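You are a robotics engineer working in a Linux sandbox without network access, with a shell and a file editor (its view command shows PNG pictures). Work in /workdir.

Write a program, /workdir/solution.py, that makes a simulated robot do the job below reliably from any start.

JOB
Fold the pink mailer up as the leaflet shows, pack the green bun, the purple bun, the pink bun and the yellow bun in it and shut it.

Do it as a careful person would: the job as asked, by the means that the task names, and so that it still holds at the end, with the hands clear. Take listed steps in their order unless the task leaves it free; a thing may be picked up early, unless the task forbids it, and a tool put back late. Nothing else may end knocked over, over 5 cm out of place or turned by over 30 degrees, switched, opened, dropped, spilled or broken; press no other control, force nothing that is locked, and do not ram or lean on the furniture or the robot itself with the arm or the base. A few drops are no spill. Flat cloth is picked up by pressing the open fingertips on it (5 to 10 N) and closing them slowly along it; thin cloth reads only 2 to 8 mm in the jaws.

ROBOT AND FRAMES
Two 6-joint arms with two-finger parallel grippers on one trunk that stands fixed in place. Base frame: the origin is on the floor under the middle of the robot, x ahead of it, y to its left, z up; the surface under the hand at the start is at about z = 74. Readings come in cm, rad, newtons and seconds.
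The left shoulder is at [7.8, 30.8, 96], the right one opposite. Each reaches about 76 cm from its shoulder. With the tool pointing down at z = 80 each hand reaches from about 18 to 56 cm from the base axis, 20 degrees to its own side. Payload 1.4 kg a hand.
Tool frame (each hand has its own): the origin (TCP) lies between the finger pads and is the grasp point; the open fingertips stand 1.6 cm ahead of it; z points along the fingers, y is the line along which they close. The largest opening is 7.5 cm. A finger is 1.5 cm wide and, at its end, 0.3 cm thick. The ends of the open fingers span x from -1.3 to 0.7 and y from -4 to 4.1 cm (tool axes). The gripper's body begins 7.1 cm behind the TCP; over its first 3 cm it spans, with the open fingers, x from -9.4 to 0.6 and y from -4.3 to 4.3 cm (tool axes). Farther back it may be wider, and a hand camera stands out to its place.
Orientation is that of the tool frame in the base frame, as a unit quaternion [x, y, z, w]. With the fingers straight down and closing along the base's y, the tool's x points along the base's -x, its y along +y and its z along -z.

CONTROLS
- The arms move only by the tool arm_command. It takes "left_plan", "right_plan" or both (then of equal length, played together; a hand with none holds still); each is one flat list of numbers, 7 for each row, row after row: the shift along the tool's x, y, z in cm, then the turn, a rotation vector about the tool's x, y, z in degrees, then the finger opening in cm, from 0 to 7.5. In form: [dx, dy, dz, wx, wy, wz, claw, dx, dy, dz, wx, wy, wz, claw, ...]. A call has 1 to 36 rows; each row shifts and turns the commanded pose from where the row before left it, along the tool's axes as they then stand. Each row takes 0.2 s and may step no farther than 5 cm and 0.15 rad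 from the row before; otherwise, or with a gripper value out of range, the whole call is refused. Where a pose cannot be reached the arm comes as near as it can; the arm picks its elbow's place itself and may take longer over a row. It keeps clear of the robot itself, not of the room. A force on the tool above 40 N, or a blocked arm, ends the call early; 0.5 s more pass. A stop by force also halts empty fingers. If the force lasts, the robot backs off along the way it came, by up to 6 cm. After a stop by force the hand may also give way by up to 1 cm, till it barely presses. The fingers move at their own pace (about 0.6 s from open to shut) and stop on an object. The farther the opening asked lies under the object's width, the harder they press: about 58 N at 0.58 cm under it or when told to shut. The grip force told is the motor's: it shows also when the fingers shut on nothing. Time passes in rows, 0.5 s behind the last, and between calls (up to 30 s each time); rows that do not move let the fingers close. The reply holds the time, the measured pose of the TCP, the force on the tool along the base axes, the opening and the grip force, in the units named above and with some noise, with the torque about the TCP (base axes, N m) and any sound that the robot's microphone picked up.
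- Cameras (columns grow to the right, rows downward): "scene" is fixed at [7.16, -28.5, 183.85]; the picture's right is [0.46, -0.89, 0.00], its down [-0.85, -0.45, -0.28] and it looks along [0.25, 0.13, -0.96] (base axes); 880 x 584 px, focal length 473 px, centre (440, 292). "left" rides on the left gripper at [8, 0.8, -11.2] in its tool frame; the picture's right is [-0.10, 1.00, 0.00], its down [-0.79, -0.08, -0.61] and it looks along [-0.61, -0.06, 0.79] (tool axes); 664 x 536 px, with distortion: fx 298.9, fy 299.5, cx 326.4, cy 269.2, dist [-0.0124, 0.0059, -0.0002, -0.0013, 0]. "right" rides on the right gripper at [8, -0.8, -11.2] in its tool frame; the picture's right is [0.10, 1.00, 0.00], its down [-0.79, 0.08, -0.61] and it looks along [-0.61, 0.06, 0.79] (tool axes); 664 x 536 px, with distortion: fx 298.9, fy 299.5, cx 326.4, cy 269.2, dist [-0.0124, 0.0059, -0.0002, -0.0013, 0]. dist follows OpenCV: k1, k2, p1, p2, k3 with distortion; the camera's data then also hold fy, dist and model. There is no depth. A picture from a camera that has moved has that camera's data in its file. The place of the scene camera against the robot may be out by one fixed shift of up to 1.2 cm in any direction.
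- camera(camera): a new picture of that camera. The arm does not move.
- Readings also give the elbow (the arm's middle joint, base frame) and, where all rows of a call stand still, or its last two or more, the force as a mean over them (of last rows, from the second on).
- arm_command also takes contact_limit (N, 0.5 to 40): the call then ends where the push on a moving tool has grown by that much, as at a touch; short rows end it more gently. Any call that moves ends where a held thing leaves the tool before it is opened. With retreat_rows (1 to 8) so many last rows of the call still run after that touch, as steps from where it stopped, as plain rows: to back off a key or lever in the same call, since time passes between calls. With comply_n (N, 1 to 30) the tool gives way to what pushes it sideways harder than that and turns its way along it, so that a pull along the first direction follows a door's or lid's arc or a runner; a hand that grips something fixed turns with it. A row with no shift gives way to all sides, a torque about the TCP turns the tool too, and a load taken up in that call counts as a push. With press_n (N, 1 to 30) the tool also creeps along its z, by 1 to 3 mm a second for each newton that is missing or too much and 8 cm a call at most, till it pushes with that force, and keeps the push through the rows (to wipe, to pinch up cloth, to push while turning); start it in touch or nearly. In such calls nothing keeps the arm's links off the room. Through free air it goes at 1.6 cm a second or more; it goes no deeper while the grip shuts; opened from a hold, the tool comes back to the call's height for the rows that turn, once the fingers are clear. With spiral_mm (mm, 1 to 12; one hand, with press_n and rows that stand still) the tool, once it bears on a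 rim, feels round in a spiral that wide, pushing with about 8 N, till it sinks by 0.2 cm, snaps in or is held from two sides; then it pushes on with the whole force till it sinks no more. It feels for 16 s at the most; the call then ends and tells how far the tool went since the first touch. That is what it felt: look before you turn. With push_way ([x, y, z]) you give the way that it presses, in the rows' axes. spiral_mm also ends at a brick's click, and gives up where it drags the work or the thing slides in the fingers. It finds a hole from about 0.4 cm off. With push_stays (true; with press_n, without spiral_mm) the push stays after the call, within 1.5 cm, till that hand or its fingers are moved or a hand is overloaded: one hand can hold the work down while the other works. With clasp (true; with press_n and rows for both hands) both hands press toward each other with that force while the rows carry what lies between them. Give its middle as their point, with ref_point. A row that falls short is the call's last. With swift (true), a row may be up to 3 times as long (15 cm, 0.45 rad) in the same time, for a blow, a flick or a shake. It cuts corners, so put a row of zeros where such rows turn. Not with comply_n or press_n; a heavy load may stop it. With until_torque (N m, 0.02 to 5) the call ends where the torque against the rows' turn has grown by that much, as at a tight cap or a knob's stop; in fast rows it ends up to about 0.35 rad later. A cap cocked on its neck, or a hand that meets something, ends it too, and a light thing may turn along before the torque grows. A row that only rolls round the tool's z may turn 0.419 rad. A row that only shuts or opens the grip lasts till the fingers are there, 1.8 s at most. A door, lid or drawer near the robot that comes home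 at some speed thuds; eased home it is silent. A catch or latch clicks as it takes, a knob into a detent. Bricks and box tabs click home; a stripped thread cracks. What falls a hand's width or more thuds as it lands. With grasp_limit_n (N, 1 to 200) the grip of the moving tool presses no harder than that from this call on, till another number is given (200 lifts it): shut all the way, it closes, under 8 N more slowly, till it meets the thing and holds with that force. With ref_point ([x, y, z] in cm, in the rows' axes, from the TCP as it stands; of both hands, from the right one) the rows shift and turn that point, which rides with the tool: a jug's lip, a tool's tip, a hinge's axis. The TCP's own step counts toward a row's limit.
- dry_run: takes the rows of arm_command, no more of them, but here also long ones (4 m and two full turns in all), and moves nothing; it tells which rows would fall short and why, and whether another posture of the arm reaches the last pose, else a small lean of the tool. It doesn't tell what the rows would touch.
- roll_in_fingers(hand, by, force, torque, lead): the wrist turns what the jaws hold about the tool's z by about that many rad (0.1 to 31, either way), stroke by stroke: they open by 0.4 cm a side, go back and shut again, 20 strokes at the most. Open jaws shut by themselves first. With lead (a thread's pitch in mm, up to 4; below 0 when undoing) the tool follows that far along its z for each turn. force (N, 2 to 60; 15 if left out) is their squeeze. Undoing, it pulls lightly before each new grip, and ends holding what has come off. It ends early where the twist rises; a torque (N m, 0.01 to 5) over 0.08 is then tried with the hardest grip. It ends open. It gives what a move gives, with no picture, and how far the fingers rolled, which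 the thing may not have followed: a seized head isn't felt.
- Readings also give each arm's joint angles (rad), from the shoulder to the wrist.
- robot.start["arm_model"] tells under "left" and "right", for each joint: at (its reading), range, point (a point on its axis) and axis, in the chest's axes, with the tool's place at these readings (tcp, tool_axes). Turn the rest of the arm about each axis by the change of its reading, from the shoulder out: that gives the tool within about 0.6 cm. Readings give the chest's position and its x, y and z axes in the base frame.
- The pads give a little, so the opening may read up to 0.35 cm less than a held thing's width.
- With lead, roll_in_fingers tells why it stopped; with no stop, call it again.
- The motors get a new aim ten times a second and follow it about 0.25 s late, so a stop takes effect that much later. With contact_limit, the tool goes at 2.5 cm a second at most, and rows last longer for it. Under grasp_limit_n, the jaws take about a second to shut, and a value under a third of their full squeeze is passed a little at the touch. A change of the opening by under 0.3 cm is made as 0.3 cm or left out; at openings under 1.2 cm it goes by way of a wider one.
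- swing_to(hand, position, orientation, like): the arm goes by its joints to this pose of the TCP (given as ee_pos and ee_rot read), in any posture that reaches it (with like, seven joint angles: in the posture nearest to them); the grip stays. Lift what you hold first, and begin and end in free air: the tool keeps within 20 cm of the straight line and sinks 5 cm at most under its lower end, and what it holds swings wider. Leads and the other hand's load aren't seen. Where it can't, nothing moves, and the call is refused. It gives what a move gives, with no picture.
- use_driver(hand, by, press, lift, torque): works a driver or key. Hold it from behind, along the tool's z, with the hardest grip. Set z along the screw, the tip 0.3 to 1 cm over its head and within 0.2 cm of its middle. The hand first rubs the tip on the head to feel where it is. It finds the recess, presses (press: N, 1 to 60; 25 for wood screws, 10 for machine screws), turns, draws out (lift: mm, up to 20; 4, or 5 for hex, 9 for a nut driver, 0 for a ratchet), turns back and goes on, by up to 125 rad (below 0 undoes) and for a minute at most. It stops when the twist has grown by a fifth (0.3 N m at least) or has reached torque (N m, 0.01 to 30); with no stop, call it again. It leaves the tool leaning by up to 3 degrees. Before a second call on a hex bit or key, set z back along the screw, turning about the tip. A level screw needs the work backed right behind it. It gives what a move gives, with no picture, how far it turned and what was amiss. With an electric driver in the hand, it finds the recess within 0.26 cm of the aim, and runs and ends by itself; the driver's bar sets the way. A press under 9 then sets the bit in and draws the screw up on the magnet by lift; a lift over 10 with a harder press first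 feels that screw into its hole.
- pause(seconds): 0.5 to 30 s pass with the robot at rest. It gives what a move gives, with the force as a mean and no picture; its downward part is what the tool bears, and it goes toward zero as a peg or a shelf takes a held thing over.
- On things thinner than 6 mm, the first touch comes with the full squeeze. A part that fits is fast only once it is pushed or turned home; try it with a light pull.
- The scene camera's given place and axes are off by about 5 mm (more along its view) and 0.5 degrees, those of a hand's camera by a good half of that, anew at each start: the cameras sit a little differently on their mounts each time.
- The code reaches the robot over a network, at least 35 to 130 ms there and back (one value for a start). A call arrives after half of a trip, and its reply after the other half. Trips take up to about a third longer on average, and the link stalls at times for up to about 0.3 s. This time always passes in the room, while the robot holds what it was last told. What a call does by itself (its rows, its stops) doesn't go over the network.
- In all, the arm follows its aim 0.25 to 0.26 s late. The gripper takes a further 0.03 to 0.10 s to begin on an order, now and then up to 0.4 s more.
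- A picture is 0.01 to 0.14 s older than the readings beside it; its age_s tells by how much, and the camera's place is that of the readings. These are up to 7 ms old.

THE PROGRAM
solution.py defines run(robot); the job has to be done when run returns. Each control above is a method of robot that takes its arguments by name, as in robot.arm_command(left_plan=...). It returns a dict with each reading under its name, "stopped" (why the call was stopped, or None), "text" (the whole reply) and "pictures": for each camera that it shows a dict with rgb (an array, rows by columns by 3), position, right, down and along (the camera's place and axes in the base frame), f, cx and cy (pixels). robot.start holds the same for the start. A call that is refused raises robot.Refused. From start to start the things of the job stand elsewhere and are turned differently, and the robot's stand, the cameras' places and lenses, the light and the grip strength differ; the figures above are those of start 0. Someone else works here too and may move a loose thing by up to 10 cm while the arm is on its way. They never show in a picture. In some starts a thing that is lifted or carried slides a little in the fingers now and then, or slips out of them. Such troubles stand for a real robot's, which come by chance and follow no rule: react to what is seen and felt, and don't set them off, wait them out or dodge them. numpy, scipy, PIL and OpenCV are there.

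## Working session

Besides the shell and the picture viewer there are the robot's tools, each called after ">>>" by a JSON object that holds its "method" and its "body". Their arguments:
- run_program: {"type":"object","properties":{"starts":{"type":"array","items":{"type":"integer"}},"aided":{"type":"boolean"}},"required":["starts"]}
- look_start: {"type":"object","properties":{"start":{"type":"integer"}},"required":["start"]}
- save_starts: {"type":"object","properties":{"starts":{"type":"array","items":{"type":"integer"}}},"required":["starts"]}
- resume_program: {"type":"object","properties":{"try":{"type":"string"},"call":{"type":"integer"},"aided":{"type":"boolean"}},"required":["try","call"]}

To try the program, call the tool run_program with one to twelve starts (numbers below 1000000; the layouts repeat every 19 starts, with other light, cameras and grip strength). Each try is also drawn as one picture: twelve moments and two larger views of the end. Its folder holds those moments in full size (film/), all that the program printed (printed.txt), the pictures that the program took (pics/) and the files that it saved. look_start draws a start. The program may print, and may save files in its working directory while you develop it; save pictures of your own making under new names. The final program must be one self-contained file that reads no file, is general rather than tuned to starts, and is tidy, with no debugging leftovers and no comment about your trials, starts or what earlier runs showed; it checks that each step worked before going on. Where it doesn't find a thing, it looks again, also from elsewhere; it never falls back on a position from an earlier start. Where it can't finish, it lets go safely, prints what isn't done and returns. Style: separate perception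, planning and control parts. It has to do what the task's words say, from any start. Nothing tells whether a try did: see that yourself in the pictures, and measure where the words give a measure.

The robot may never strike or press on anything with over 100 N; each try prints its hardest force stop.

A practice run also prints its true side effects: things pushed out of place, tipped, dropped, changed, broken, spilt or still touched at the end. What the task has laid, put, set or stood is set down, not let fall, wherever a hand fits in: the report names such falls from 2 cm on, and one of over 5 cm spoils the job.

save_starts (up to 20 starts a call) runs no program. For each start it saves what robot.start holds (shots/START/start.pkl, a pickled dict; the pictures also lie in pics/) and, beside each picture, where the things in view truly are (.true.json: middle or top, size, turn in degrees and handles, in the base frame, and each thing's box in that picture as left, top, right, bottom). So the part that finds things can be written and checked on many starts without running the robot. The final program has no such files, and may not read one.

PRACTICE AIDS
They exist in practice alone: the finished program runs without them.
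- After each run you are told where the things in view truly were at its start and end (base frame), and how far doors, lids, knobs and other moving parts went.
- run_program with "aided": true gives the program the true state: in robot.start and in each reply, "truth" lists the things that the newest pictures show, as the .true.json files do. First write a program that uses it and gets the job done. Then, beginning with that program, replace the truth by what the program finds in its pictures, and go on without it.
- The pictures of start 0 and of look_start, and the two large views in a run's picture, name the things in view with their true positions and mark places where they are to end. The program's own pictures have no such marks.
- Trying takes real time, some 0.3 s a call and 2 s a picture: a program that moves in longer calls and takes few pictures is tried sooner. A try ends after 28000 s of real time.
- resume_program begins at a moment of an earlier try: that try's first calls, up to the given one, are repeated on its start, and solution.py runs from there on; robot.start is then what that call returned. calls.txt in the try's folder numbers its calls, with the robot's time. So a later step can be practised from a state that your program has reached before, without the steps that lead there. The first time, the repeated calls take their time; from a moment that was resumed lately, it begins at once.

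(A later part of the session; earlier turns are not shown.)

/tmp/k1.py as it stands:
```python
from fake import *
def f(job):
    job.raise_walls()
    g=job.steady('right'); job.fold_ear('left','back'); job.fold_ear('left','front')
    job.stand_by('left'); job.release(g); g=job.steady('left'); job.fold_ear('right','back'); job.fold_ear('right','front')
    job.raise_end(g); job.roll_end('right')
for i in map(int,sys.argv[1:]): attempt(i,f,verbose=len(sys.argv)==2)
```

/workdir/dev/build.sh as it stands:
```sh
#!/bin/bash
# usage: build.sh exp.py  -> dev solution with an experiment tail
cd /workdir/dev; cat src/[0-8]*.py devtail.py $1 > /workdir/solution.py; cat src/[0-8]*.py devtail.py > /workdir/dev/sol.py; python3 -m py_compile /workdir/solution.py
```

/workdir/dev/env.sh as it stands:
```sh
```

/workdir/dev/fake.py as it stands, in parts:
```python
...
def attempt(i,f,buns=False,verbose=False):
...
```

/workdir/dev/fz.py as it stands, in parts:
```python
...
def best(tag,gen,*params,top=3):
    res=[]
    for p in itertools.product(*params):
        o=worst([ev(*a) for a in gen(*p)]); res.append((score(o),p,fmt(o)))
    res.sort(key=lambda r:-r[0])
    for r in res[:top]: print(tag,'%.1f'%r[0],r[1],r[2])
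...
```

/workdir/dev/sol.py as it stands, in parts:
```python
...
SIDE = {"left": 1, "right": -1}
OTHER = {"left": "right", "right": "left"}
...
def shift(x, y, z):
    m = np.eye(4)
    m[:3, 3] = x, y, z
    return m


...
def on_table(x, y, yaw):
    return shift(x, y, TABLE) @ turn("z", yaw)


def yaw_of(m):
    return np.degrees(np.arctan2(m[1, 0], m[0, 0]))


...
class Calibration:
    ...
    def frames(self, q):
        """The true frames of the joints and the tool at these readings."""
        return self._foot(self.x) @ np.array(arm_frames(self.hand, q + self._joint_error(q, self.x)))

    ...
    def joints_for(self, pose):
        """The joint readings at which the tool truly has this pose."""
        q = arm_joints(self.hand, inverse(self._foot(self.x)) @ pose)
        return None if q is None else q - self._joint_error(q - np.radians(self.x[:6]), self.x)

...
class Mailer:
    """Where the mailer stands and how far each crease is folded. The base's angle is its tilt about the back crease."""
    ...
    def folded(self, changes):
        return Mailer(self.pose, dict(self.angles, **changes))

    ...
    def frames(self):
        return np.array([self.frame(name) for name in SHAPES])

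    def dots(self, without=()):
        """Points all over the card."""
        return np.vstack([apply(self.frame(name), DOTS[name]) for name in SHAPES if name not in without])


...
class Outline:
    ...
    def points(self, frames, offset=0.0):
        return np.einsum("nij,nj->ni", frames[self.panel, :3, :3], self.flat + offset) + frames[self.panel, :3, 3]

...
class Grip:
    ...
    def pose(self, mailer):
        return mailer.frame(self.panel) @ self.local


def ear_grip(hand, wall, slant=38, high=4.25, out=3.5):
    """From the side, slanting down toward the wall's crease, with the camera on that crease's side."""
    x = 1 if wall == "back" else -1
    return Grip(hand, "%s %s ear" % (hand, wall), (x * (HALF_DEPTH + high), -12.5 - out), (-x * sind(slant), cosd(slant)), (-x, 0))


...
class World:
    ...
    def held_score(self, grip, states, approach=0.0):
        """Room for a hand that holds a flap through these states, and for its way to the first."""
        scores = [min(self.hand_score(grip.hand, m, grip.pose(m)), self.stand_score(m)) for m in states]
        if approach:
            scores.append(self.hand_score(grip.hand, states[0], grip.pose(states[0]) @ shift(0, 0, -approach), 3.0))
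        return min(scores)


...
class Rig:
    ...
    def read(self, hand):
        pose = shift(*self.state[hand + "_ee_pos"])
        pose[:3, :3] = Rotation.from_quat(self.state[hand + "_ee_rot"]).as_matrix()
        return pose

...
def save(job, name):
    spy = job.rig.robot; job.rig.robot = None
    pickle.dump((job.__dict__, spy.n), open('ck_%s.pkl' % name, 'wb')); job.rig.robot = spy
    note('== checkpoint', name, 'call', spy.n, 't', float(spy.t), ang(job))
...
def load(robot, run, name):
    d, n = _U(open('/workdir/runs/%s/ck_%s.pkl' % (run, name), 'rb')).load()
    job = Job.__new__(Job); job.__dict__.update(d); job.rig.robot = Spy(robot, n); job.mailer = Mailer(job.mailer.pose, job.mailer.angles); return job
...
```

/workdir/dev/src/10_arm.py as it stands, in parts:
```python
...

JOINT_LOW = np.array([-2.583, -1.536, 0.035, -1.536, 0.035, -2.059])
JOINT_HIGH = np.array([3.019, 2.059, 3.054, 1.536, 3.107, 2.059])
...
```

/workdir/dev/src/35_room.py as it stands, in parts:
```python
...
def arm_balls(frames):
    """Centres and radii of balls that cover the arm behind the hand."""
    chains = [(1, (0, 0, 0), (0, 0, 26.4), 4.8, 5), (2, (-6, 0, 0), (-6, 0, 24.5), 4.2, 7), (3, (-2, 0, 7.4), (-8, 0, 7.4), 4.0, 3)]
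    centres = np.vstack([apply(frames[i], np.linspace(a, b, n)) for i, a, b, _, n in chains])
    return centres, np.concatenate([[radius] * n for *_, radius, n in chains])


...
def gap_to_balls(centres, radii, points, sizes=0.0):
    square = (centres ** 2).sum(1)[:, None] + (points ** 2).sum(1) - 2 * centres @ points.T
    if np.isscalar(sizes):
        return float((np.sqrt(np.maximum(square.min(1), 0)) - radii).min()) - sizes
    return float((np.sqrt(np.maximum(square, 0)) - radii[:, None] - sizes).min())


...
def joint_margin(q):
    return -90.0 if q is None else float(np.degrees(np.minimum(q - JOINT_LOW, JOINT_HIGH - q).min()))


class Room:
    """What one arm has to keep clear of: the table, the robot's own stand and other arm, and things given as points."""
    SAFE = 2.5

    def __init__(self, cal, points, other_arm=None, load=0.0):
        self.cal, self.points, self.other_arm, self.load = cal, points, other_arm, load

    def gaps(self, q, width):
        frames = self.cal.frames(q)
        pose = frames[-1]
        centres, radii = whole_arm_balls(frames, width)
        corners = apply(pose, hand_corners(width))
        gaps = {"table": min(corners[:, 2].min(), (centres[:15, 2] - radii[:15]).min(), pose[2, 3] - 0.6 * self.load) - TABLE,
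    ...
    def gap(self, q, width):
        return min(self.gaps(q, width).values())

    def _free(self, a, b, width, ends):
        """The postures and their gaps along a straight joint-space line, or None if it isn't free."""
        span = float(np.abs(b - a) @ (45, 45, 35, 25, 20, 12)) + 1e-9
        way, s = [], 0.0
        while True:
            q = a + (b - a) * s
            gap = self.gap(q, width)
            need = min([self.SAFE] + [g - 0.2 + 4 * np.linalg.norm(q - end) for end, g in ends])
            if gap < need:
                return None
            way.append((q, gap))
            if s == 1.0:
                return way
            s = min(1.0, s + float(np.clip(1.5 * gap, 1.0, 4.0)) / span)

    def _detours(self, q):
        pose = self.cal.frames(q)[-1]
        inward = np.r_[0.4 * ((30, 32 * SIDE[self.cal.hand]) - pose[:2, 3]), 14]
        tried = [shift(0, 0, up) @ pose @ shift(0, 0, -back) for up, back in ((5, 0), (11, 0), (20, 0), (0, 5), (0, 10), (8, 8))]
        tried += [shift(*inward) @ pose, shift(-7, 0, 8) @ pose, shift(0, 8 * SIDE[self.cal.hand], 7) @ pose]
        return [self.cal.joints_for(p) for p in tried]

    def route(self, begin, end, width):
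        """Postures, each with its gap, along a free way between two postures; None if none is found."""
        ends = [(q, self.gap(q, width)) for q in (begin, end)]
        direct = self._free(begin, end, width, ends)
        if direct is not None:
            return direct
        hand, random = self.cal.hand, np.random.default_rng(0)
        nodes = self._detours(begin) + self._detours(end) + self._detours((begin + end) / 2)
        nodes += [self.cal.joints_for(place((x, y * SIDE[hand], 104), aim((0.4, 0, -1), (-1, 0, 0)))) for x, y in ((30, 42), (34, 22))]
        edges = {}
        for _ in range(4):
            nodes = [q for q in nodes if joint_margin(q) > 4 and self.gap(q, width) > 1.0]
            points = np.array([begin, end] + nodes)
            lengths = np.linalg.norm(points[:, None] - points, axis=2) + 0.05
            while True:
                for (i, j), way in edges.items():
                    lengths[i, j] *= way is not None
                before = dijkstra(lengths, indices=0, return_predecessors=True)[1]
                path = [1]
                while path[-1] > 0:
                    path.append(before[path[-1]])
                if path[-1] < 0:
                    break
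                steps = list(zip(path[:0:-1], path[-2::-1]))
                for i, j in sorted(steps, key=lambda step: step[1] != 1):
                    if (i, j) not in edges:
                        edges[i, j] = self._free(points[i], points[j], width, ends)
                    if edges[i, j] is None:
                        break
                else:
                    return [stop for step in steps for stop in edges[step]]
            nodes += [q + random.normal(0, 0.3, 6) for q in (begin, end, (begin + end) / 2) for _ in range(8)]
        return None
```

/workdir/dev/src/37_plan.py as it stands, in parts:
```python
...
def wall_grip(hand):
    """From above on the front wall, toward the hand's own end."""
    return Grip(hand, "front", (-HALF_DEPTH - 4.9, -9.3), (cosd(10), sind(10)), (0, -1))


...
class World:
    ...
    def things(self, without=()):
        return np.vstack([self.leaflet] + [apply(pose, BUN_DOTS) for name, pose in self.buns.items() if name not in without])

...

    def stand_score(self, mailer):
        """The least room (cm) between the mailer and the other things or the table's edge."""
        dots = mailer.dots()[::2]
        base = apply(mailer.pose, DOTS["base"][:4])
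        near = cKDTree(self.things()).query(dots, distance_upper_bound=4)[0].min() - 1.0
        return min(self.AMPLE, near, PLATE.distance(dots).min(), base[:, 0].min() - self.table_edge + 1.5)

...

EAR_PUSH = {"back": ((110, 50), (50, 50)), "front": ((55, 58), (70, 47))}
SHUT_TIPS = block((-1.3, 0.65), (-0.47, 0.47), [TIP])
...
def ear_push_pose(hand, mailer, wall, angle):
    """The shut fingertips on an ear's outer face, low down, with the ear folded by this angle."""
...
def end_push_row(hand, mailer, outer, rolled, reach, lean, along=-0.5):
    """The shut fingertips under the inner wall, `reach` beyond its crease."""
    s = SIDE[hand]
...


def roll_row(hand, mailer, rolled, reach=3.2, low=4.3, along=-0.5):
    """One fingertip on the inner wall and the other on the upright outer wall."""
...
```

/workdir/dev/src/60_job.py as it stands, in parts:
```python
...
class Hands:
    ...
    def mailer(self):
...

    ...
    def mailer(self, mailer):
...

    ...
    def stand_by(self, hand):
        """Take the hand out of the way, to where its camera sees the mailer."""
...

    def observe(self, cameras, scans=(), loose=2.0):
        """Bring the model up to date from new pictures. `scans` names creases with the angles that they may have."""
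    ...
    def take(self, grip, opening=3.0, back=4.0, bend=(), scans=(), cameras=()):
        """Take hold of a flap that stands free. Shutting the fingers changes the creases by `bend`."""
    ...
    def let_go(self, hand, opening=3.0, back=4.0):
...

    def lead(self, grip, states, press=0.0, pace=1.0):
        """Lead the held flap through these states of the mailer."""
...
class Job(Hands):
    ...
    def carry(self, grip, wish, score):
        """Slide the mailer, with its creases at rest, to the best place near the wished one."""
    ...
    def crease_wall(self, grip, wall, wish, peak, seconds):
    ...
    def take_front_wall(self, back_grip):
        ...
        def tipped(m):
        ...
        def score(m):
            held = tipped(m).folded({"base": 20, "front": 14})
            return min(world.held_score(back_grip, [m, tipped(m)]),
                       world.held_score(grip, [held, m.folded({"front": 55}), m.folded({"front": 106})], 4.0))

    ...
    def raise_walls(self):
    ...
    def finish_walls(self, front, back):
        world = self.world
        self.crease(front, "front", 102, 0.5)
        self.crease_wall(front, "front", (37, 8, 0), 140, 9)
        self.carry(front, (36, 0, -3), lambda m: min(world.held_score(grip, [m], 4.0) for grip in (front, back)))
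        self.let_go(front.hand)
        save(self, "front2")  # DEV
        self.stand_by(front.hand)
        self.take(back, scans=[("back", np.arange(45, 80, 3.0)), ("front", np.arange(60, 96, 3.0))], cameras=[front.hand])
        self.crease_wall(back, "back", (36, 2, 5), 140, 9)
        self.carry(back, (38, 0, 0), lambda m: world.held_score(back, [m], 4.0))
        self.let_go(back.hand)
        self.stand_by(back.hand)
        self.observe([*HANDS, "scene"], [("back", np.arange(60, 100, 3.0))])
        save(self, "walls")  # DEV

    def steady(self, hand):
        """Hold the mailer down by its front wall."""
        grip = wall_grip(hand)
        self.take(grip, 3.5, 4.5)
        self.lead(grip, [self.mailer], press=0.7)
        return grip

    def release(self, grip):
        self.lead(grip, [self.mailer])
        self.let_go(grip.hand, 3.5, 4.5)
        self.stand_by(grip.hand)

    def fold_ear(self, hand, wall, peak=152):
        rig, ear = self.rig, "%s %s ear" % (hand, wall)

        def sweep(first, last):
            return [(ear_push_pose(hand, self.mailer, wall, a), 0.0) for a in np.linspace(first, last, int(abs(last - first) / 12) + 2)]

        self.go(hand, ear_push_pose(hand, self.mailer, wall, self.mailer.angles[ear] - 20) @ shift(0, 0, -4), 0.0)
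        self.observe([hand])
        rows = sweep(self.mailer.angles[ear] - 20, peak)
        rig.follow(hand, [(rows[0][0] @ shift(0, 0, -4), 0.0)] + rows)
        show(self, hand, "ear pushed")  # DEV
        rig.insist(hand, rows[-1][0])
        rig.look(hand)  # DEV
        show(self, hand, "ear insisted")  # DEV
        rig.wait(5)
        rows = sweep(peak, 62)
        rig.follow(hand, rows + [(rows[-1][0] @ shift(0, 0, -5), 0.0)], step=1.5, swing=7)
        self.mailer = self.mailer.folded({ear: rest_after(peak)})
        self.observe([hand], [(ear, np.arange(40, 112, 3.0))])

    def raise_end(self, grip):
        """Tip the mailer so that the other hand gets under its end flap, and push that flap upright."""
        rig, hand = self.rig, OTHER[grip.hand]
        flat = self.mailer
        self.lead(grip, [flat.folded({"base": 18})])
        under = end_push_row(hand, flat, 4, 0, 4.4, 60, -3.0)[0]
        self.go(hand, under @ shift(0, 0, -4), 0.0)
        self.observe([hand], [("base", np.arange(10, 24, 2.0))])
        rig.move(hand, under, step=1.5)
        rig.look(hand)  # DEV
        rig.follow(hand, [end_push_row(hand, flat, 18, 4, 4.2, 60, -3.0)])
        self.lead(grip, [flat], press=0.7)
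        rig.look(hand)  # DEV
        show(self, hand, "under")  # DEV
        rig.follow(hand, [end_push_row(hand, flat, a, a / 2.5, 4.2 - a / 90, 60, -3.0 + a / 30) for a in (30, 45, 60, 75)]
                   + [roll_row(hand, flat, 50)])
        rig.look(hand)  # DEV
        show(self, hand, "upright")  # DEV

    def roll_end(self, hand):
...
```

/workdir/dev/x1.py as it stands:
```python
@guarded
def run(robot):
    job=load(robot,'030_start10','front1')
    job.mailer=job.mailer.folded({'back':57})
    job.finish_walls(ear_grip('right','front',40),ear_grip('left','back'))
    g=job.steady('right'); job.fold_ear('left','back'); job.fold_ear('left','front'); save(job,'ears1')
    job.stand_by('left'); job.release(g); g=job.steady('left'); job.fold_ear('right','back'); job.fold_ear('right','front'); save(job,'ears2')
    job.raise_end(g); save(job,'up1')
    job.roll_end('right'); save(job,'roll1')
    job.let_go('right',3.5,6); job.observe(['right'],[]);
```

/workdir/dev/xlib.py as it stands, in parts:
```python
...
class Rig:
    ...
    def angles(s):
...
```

```bash
cd /workdir/dev; . env.sh; cat > /tmp/f1.py <<'E'
from fz import *
def fold(x,y,yaw,lo,hi,sl):
    gB=ear_grip('right','back',sl,4.25,3.5)
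    return [('right',m,gB.pose(m)) for m in [Mailer(on_table(x,y,yaw),{'back':a,'front':82}) for a in np.linspace(lo,hi,4)]]
for lo,hi in ((57,144),(65,144),(57,140)):
    best('fold',fold,(33,35,37,39),(-4,0,4,8),(-10,-5,0,5,10),(lo,),(hi,),(38,),top=3)
E
python3 /tmp/f1.py
```

```text
fold 0.1 (35, 0, 5, 57, 144, 38) table 0.8 stand 1.0 hand -0.4 arm 2.5 j4 0.2
fold 0.1 (37, -4, 0, 57, 144, 38) table 0.8 stand 0.8 hand -0.4 j4 0.1
fold 0.1 (39, 0, 0, 57, 144, 38) table 0.8 stand 2.4 hand -0.4 j4 0.1
fold 0.1 (35, -4, 5, 65, 144, 38) table 0.8 stand 1.7 hand -0.4 j4 1.0
fold 0.1 (37, 0, 5, 65, 144, 38) table 0.8 hand -0.4 j4 1.1
fold 0.1 (33, 0, 10, 65, 144, 38) table 0.8 stand 1.8 hand -0.4 j4 1.1 cardplate 2.8
fold 0.5 (37, 0, 0, 57, 140, 38) table 1.0 stand 1.4 hand 0.0 j4 0.8
fold 0.5 (39, -4, -5, 57, 140, 38) table 1.0 stand 1.2 hand 0.0 j4 0.7
fold 0.5 (37, 4, 0, 57, 140, 38) table 1.0 stand 1.4 hand 0.0 arm 0.7 j4 0.5
```

```bash
cd /workdir/dev; . env.sh; python3 - <<'E'
p='src/60_job.py'; s=open(p).read()
s=s.replace('''        self.crease_wall(back, "back", (36, 2, 5), 140, 9)''','''        self.lead(back, [self.mailer.folded({"back": self.mailer.angles["back"] + 8})])
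        self.crease_wall(back, "back", (36, 0, 5), 139, 9)''')
s=s.replace("world.held_score(back_grip, [m, tipped(m)])","world.held_score(back_grip, [tipped(m), m], 4.0)")
open(p,'w').write(s)
E
./build.sh x1.py; python3 /tmp/k1.py 10 11 0 5
```

```text
10 FAIL Setback('no free way for the right hand') raise_walls take_front_wall take go t 68 calls 27 cpu 3
     no way right 3.52 {'table': np.float64(4.991350338033087), 'stand': np.float64(2.9400365268939446), 'hand': np.float64(1.5644591090130557), 'arm': 15.997230736169715, 'other arm': 34.649775790620005} {'table': np.float64(17.200000
11 FAIL Setback('no free way for the right hand') raise_walls finish_walls take go t 113 calls 41 cpu 5
     no way right 13.45 {'table': np.float64(3.509571836347618), 'stand': np.float64(19.640807486906795), 'hand': np.float64(1.6699999999999813), 'arm': 8.074472547385282, 'other arm': 38.801892029864405} {'table': np.float64(17.200000
0 FAIL Setback('no free way for the left hand') raise_walls finish_walls take go t 111 calls 41 cpu 5
     no way left 13.45 {'table': np.float64(3.509571836347618), 'stand': np.float64(19.640807486906795), 'hand': np.float64(1.6699999999999786), 'arm': 10.242052871729804, 'other arm': 38.801892029864405} {'table': np.float64(17.200000
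5 FAIL Setback('no free way for the right hand') raise_walls finish_walls take go t 113 calls 41 cpu 5
     no way right 13.45 {'table': np.float64(3.509571836347618), 'stand': np.float64(19.640807486906795), 'hand': np.float64(1.6699999999999813), 'arm': 10.242052871729804, 'other arm': 38.801892029864405} {'table': np.float64(17.20000
```

>>> {"method": "resume_program", "body": {"try": "030_start10", "call": 62, "aided": true}}

```text
start 10: the program ran to its end; ended at 188 s after 31 calls; force stops 0; side effects: bun mailer front is still touched; picture: runs/032_start10/film.png
truly, at the start (base frame, cm): pink mailer middle [41.0, 1.7, 74.1], turned -106.0 degrees; green bun middle [75.7, 27.8, 76.0], turned 62.0 degrees; pink mailer inside top [41.4, 1.6, 74.3], turned -106.0 degrees; purple bun middle [49.6, 37.4, 76.0], turned -148.0 degrees; pink bun middle [64.3, -37.5, 76.0], turned -14.0 degrees; yellow bun middle [57.8, -24.8, 76.0], turned -115.0 degrees; pink mailer right front ear middle [29.1, -10.2, 74.1], turned to -0.0 degrees (shut 90.0, open 0.0); pink mailer right outer wall middle [36.6, -13.7, 74.1], turned to -0.0 degrees (shut 90.0, open 0.0); pink mailer right wall top middle [35.6, -17.0, 74.1], turned to -0.0 degrees (shut 90.0, open 0.0); pink mailer right inner wall middle [34.7, -20.3, 74.1], turned to -0.0 degrees (shut 90.0, open 0.0); pink mailer front wall middle [33.1, 4.0, 74.1], turned to 0.0 degrees (shut 90.0, open 0.0); pink mailer left front ear middle [37.3, 18.1, 74.1], turned to -0.0 degrees (shut 90.0, open 0.0); pink mailer right back ear middle [44.8, -14.7, 74.1], turned to 0.0 degrees (shut 90.0, open 0.0); pink mailer left outer wall middle [45.5, 17.1, 74.1], turned to -0.0 degrees (shut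 90.0, open 0.0); pink mailer back wall middle [49.0, -0.6, 74.1], turned to -0.0 degrees (shut 90.0, open 0.0); pink mailer left wall top middle [46.4, 20.4, 74.1], turned to -0.0 degrees (shut 90.0, open 0.0)
truly, at the end (base frame, cm): pink mailer middle [38.5, -1.0, 74.1], turned -92.0 degrees; green bun middle [75.7, 27.8, 76.0], turned 62.0 degrees; pink mailer inside top [38.9, -1.0, 74.3], turned -92.0 degrees; purple bun middle [49.6, 37.4, 76.0], turned -148.0 degrees; pink bun middle [64.3, -37.5, 76.0], turned -14.0 degrees; yellow bun middle [57.8, -24.8, 76.0], turned -115.0 degrees; pink mailer right front ear middle [32.4, -15.5, 77.1], turned to -0.2 degrees (shut 90.0, open 0.0); pink mailer front wall middle [32.9, -0.8, 77.2], turned to 81.4 degrees (shut 90.0, open 0.0); pink mailer right outer wall middle [38.0, -17.0, 74.2], turned to 0.2 degrees (shut 90.0, open 0.0); pink mailer right wall top middle [37.9, -20.4, 74.2], turned to 1.0 degrees (shut 90.0, open 0.0); pink mailer right back ear middle [43.7, -15.9, 77.1], turned to 1.7 degrees (shut 90.0, open 0.0); pink mailer back wall middle [44.3, -1.2, 77.3], turned to 78.7 degrees (shut 90.0, open 0.0); pink mailer right lid wing middle [45.4, -15.2, 85.2], turned to 0.0 degrees (shut 90.0, open 0.0); pink mailer right inner wall middle [37.7, -23.8, 74.3], turned to 0.9 degrees (shut 90.0, open 0.0); pink mailer lid middle [45.9, -1.2, 85.2], turned to 0.2 degrees (shut 90.0, open 0.0); pink mailer tuck flap middle [47.4, -1.3, 92.9], turned to -0.0 degrees (shut 90.0, open 0.0)
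truly, parts that move: pink mailer right front ear turns from 90 (shut) to 0 (open) degrees: -0 at the start, -4.9 to 0.4 on the way, -0.2 at the end; pink mailer right outer wall turns from 90 (shut) to 0 (open) degrees: -0 at the start, -0 to 3.6 on the way, 0.2 at the end; pink mailer right wall top turns from 90 (shut) to 0 (open) degrees: -0 at the start, -0 to 1.3 on the way, 1 at the end; pink mailer right inner wall turns from 90 (shut) to 0 (open) degrees: -0 at the start, -0 to 1 on the way, 0.9 at the end; pink mailer front wall turns from 90 (shut) to 0 (open) degrees: 0 at the start, 0 to 139.4 on the way, 81.4 at the end; pink mailer left front ear turns from 90 (shut) to 0 (open) degrees: -0 at the start, -6.7 to 1.2 on the way, -1 at the end; pink mailer right back ear turns from 90 (shut) to 0 (open) degrees: 0 at the start, 0 to 20.4 on the way, 1.7 at the end; pink mailer left outer wall turns from 90 (shut) to 0 (open) degrees: -0 at the start, -0 to 2.8 on the way, 0.3 at the end
```

```bash
cd /workdir; d=$(ls -d runs/* | tail -1); grep -v '^cal' $d/log.txt | tail -n +7
```

```text
stand [36  0 -3] [34. -2.  6.] 0.74
t141 #70 led w 0.20 r p -5.5 -15.9 4.5 e 0.07 0.11 0.01 r 0.5 -0.4 -0.1 F -0 0 0 | (35.3 -1.9 7) bw=56.2 fw=83.0 lfe=-1.1 rbe=20.4 riw=1.0 rwt=1.2
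== checkpoint front2 call 71 t 143.60 (35.3 -1.9 7) bw=56.2 fw=82.5 lfe=-1.1 rbe=20.4 riw=1.0 rwt=1.2
best pose right 0 1.50
t150 #75 see lr 33.87 -1.79 7.1 moved [-0.1   0.22  1.08] share 0.72/413 f=83 b=55 lw=-9 rbe=19 | (35.3 -1.9 7) bw=56.2 fw=82.5 lfe=-1.1 llw=-1.2
t154 #77 pinch 0.20 l p 7.1 16.0 3.6 e -0.42 -0.05 -0.07 r -0.2 0.5 -0.2 F 1 0 0 | (35.3 -2.9 8 tilt2) bw=56.5 fw=82.3 lbe=-1.6 lfe=-1.1 llw=-1.3 l=-0.9
t155 #78 led w 0.20 l p 6.8 16.0 3.9 e -0.22 -0.03 -0.07 r -0.0 0.2 -0.2 F 2 -1 1 | (35.5 -2.8 8) bw=63.1 fw=82.3 lbe=-1.6 lfe=-1.1 llw=-1.3 l=-0.9
stand [36  0  5] [35.  4.  5.] 0.34
t157 #79 led w 0.20 l p 6.8 16.0 4.2 e -0.21 -0.00 0.18 r 0.2 -0.1 -0.0 F -0 1 -0 | (37.2 -5.2 -2 tilt2) bw=63.3 fw=82.3 lbe=-2.7 lfe=-1.1 llw=-1.3 l=-0.9
t161 #80 led w 0.31 l p 1.5 15.3 3.5 e -0.30 -0.75 0.96 r -2.8 -0.7 -1.9 F -3 1 9 | (35.2 -5.7 -7 tilt7) bw=135.5 fw=82.2 lbe=-3.7 lfe=-1.0 low=2.8 lwt=1.3
t173 #82 led w 0.20 l p 5.5 16.0 4.5 e -0.19 0.02 0.09 r 0.4 -0.3 -0.0 F -2 -1 1 | (36.1 -4.9 -5) bw=83.4 fw=82.0 lfe=-1.0 lwt=1.2
stand [38  0  0] [38.  0.  0.] 0.35
t175 #83 led w 0.20 l p 5.3 15.9 4.4 e -0.31 -0.07 -0.06 r 0.4 0.1 0.2 F -1 0 1 | (38.6 -1.0 -2) bw=82.9 fw=82.0 lbe=1.5 lfe=-1.0 lwt=1.2
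best pose left 0 1.50
t179 #88 see lrs 37.13 -0.74 -1.8 moved [-0.87 -0.74 -1.76] share 0.73/726 f=83 b=77 rbe=5 | (38.6 -1.0 -2) lbe=-0.9 lfe=-1.0 lwt=1.2 riw=0.9 rwt=1.0
== checkpoint walls call 88 t 179.90 (38.6 -1.0 -2) lbe=-0.9 lfe=-1.0 lwt=1.2 riw=0.9 rwt=1.0
t183 #90 see r 37.14 -0.71 -1.8 moved [ 0.01  0.03 -0.03] share 0.68/69 f=82 b=78 rbe=3 | (38.6 -1.0 -2) bw=78.9 fw=82.0 rbe=1.7 riw=0.9 rwt=1.0
t186 #92 pinch 0.24 r p -6.0 -9.4 5.3 e -0.17 -0.07 0.31 r 0.2 0.1 0.3 F -0 -0 0 | (38.5 -1.0 -2) bw=78.7 fw=81.1 rbe=1.7 riw=0.9 rwt=1.0
t187 #93 led w 0.24 r p -6.0 -9.5 5.1 e -0.14 -0.16 0.83 r -0.0 0.2 0.1 F -5 -4 25 | (38.5 -1.0 -2) bw=78.7 fw=81.4 rbe=1.7 riw=0.9 rwt=1.0
no way left -90.00 False {'table': np.float64(17.57492731237305), 'stand': np.float64(12.473760196865044), 'hand': 3.0, 'arm': 28.52379646846643, 'other arm': 16.377734632677384}
Traceback (most recent call last):
  File "solution.py", line 1671, in run
    try: f(robot)
         ~^^^^^^^
  File "solution.py", line 1701, in run
    g=job.steady('right'); job.fold_ear('left','back'); job.fold_ear('left','front'); save(job,'ears1')
                           ~~~~~~~~~~~~^^^^^^^^^^^^^^^
  File "solution.py", line 1580, in fold_ear
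    self.go(hand, ear_push_pose(hand, self.mailer, wall, self.mailer.angles[ear] - 20) @ shift(0, 0, -4), 0.0)
    ~~~~~~~^^^^^^^^^^^^^^^^^^^^^^^^^^^^^^^^^^^^^^^^^^^^^^^^^^^^^^^^^^^^^^^^^^^^^^^^^^^^^^^^^^^^^^^^^^^^^^^^^^^
  File "solution.py", line 1346, in go
    raise Setback("no free way for the %s hand" % hand)
solmod.Setback: no free way for the left hand
```

```bash
cd /workdir/dev; . env.sh; python3 - <<'E'
p='src/35_room.py'; s=open(p).read()
s=s.replace('''    SAFE = 2.5

''','''
''').replace('''things given as points."""

    def __init__''','''things given as points."""

    def __init__''')
s=s.replace("def _free(self, a, b, width, ends):","def _free(self, a, b, width, ends, safe):").replace("min([self.SAFE] +","min([safe] +")
s=s.replace('''        ends = [(q, self.gap(q, width)) for q in (begin, end)]
        direct = self._free(begin, end, width, ends)
''','''        for safe in (2.5, 1.4, 0.6):
            way = self._route(begin, end, width, safe)
            if way is not None:
                return way
        return None

    def _route(self, begin, end, width, safe):
        ends = [(q, self.gap(q, width)) for q in (begin, end)]
        direct = self._free(begin, end, width, ends, safe)
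''').replace("self._free(points[i], points[j], width, ends)","self._free(points[i], points[j], width, ends, safe)")
s=s.replace("joint_margin(q) > 4 and self.gap(q, width) > 1.0]","joint_margin(q) > 1 and self.gap(q, width) > 0.4 * safe]")
s=s.replace("((5, 0), (11, 0), (20, 0), (0, 5), (0, 10), (8, 8))","((5, 0), (11, 0), (20, 0), (0, 2), (0, 5), (0, 10), (3, 3), (8, 8))")
open(p,'w').write(s)
p='src/37_plan.py'; s=open(p).read()
s=s.replace('''    def stand_score(''','''    def reach_score(self, hand, mailer, poses):
        """The same for a hand whose room at the mailer itself doesn't depend on where that stands."""
        card, room, scores = mailer.dots()[::3], Room(self.cal[hand], self.things()), [self.AMPLE]
        for pose in poses:
            q = self.cal[hand].joints_for(pose)
            scores.append(joint_margin(q) / 10)
            if scores[-1] > -1:
                gaps = dict(room.gaps(q, 2.0), table=self.AMPLE)
                scores += [*gaps.values(), gap_to_balls(*arm_balls(self.cal[hand].frames(q)), card)]
        return min(scores)

    def stand_score(''')
open(p,'w').write(s)
p='src/60_job.py'; s=open(p).read()
a=s.index('    def steady('); b=s.index('    def release(')
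s=s[:a]+'''    def steady(self, hand):
        """Take the mailer by its front wall."""
        grip = wall_grip(hand)
        self.take(grip, 3.5, 4.5)
        return grip

    def present(self, grip, poses):
        """Bring the mailer to where the other hand reaches `poses(mailer)` well, and hold it down there."""
        world, hand = self.world, OTHER[grip.hand]
        here = self.mailer.pose
        self.lead(grip, [self.mailer])
        self.carry(grip, (here[0, 3], -SIDE[grip.hand] * here[1, 3], -SIDE[grip.hand] * yaw_of(here)), lambda m: min(
            world.stand_score(m), world.reach_score(grip.hand, m, [grip.pose(m), grip.pose(m) @ shift(0, 0, -5)]),
            world.reach_score(hand, m, poses(m))))
        self.lead(grip, [self.mailer], press=0.5)

'''+s[b:]
s=s.replace('''    def fold_ear(self, hand, wall, peak=152):
        rig, ear = self.rig, "%s %s ear" % (hand, wall)
''','''    def fold_ear(self, grip, wall, peak=152):
        rig, hand = self.rig, OTHER[grip.hand]
        ear = "%s %s ear" % (hand, wall)
        self.present(grip, lambda m: [ear_push_pose(hand, m, wall, a) @ shift(0, 0, -back) for a, back in ((-20, 4), (-20, 0), (62, 5), (peak, 0))])
''')
s=s.replace('''        flat = self.mailer
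        self.lead(grip, [flat.folded({"base": 18})])''','''        self.present(grip, lambda m: [end_push_row(hand, m, 4, 0, 4.4, 60, -3.0)[0] @ shift(0, 0, -4), end_push_row(hand, m, 75, 30, 3.4, 60)[0],
                                      roll_row(hand, m, 50)[0], roll_row(hand, m, 180)[0]])
        flat = self.mailer
        self.lead(grip, [flat.folded({"base": 18})])''').replace("self.lead(grip, [flat], press=0.7)","self.lead(grip, [flat], press=0.5)")
open(p,'w').write(s)
E
cat > x1.py <<'E'
@guarded
def run(robot):
    job=load(robot,'032_start10','walls')
    g=job.steady('right'); job.fold_ear(g,'back'); job.stand_by('left'); job.fold_ear(g,'front'); save(job,'ears1')
    job.stand_by('left'); job.release(g); g=job.steady('left'); job.fold_ear(g,'back'); job.stand_by('right'); job.fold_ear(g,'front'); job.stand_by('right'); save(job,'ears2')
    job.raise_end(g); save(job,'up1')
    job.roll_end('right'); save(job,'roll1')
    job.let_go('right',3.5,6); job.observe(['right'],[]); 
E
cat > /tmp/k1.py <<'E'
from fake import *
def f(job):
    job.raise_walls()
    g=job.steady('right'); job.fold_ear(g,'back'); job.stand_by('left'); job.fold_ear(g,'front')
    job.stand_by('left'); job.release(g); g=job.steady('left'); job.fold_ear(g,'back'); job.stand_by('right'); job.fold_ear(g,'front'); job.stand_by('right')
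    job.raise_end(g); job.roll_end('right')
for i in map(int,sys.argv[1:]): attempt(i,f,verbose=len(sys.argv)==2)
E
./build.sh x1.py; python3 /tmp/k1.py 10 & python3 /tmp/k1.py 11 0 5 > /tmp/o1; wait; cat /tmp/o1
```

```text
10 ok t 262 calls 102 cpu 12
     best pose left 2 1.48
     best pose left 0 1.50
     stand [ 41.    1.7 -16. ] [ 41.    1.7 -16. ] 1.16
     stand [35 -6  8] [35. -6.  8.] 1.17
     best pose right 1 1.49
     == back1 t 63
     stand [ 36  -8 -22] [ 34.  -6. -22.] 0.31
     best pose left 1 1.49
     !! joint margin left 1.28 ['f', 'raise_walls', 'take_front_wall', 'stand_by', 'go']
     == front1 t 80
     stand [37  8  0] [38.  8.  0.] 0.83
     stand [36  0 -3] [35. -2.  3.] 1.17
     == front2 t 107
     best pose right 0 1.50
     stand [36  0  5] [36.  0.  5.] 0.71
     stand [38  0  0] [38.  0.  0.] 1.17
     best pose left 0 1.50
     == walls t 139
     stand [38.  0.  0.] [37.  0.  0.] 1.50
     best pose left 0 1.50
     stand [37.  0.  0.] [38.  0.  0.] 1.50
     best pose left 0 1.50
     best pose right 0 1.50
     stand [38. -0. -0.] [37.  0.  0.] 1.50
     best pose right 0 1.50
     stand [37. -0. -0.] [38.  0.  0.] 1.50
     best pose right 0 1.50
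     stand [38. -0. -0.] [38.  0. -3.] 1.50
11 ok t 267 calls 102 cpu 12
0 ok t 263 calls 102 cpu 12
5 ok t 266 calls 102 cpu 12
```

```bash
cd /workdir/dev; . env.sh; sed -i 's/JOINT_LOW = np.array(\[-2.583, -1.536, 0.035,/JOINT_LOW = np.array([-2.583, -1.536, 0.55,/' src/10_arm.py; sed -i 's/"back": ((110, 50), (50, 50))/"back": ((104, 50), (50, 50))/' src/37_plan.py; ./build.sh x1.py; python3 /tmp/k1.py 10 | tail -12
```

```text
     == walls t 139
     stand [38.  0.  0.] [38.  0.  0.] 1.50
     !! joint margin left 1.64 ['<module>', 'attempt', 'f', 'fold_ear', 'go']
     best pose left 0 1.50
     stand [38.  0.  0.] [38.  0.  0.] 1.50
     best pose left 0 1.50
     best pose right 0 1.50
     stand [38. -0. -0.] [38.  0.  0.] 1.50
     best pose right 0 1.50
     stand [38. -0. -0.] [38.  0.  0.] 1.50
     best pose right 0 1.50
     stand [38. -0. -0.] [38.  0. -3.] 1.50
```

>>> {"method": "resume_program", "body": {"try": "032_start10", "call": 88, "aided": true}}

```text
start 10: the program ran to its end; ended at 319 s after 76 calls; force stops 0; side effects: bun mailer front is still touched; bun mailer right side is still touched; bun mailer right inner is still touched; picture: runs/033_start10/film.png
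truly, at the start (base frame, cm): pink mailer middle [41.0, 1.7, 74.1], turned -106.0 degrees; green bun middle [75.7, 27.8, 76.0], turned 62.0 degrees; pink mailer inside top [41.4, 1.6, 74.3], turned -106.0 degrees; purple bun middle [49.6, 37.4, 76.0], turned -148.0 degrees; pink bun middle [64.3, -37.5, 76.0], turned -14.0 degrees; yellow bun middle [57.8, -24.8, 76.0], turned -115.0 degrees; pink mailer right front ear middle [29.1, -10.2, 74.1], turned to -0.0 degrees (shut 90.0, open 0.0); pink mailer right outer wall middle [36.6, -13.7, 74.1], turned to -0.0 degrees (shut 90.0, open 0.0); pink mailer right wall top middle [35.6, -17.0, 74.1], turned to -0.0 degrees (shut 90.0, open 0.0); pink mailer right inner wall middle [34.7, -20.3, 74.1], turned to -0.0 degrees (shut 90.0, open 0.0); pink mailer front wall middle [33.1, 4.0, 74.1], turned to 0.0 degrees (shut 90.0, open 0.0); pink mailer left front ear middle [37.3, 18.1, 74.1], turned to -0.0 degrees (shut 90.0, open 0.0); pink mailer right back ear middle [44.8, -14.7, 74.1], turned to 0.0 degrees (shut 90.0, open 0.0); pink mailer left outer wall middle [45.5, 17.1, 74.1], turned to -0.0 degrees (shut 90.0, open 0.0); pink mailer back wall middle [49.0, -0.6, 74.1], turned to -0.0 degrees (shut 90.0, open 0.0); pink mailer left wall top middle [46.4, 20.4, 74.1], turned to -0.0 degrees (shut 90.0, open 0.0)
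truly, at the end (base frame, cm): pink mailer middle [41.1, -1.2, 74.2], turned -88.0 degrees; green bun middle [75.7, 27.8, 76.0], turned 62.0 degrees; pink mailer inside top [41.5, -1.2, 74.3], turned -88.0 degrees; purple bun middle [49.6, 37.4, 76.0], turned -148.0 degrees; pink bun middle [64.3, -37.5, 76.0], turned -14.0 degrees; yellow bun middle [57.8, -24.8, 76.0], turned -115.0 degrees; pink mailer right wall top middle [41.5, -12.7, 80.4], turned to 66.6 degrees (shut 90.0, open 0.0); pink mailer right inner wall middle [41.4, -9.5, 79.3], turned to 36.9 degrees (shut 90.0, open 0.0); pink mailer left front ear middle [36.7, 11.1, 77.7], turned to 91.0 degrees (shut 90.0, open 0.0); pink mailer right front ear middle [37.1, -12.3, 77.5], turned to 133.4 degrees (shut 90.0, open 0.0); pink mailer right outer wall middle [41.6, -13.5, 77.3], turned to 99.5 degrees (shut 90.0, open 0.0); pink mailer right back ear middle [46.1, -12.3, 77.7], turned to 121.4 degrees (shut 90.0, open 0.0); pink mailer front wall middle [35.0, -1.5, 77.2], turned to 73.3 degrees (shut 90.0, open 0.0); pink mailer left outer wall middle [40.4, 14.8, 74.2], turned to 0.7 degrees (shut 90.0, open 0.0); pink mailer left back ear middle [44.8, 11.6, 77.8], turned to 86.7 degrees (shut 90.0, open 0.0); pink mailer right lid wing middle [51.2, -14.8, 84.5], turned to 0.0 degrees (shut 90.0, open 0.0)
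truly, parts that move: pink mailer right front ear turns from 90 (shut) to 0 (open) degrees: -0 at the start, -4.9 to 161 on the way, 133.4 at the end; pink mailer right outer wall turns from 90 (shut) to 0 (open) degrees: -0 at the start, -0 to 99.9 on the way, 99.5 at the end; pink mailer right wall top turns from 90 (shut) to 0 (open) degrees: -0 at the start, -0 to 68.5 on the way, 66.6 at the end; pink mailer right inner wall turns from 90 (shut) to 0 (open) degrees: -0 at the start, -0 to 36.9 on the way, 36.9 at the end; pink mailer front wall turns from 90 (shut) to 0 (open) degrees: 0 at the start, 0 to 139.4 on the way, 73.3 at the end; pink mailer left front ear turns from 90 (shut) to 0 (open) degrees: -0 at the start, -6.7 to 156.8 on the way, 91 at the end; pink mailer right back ear turns from 90 (shut) to 0 (open) degrees: 0 at the start, 0 to 147.4 on the way, 121.4 at the end; pink mailer left outer wall turns from 90 (shut) to 0 (open) degrees: -0 at the start, -0 to 2.8 on the way, 0.7 at the end
```

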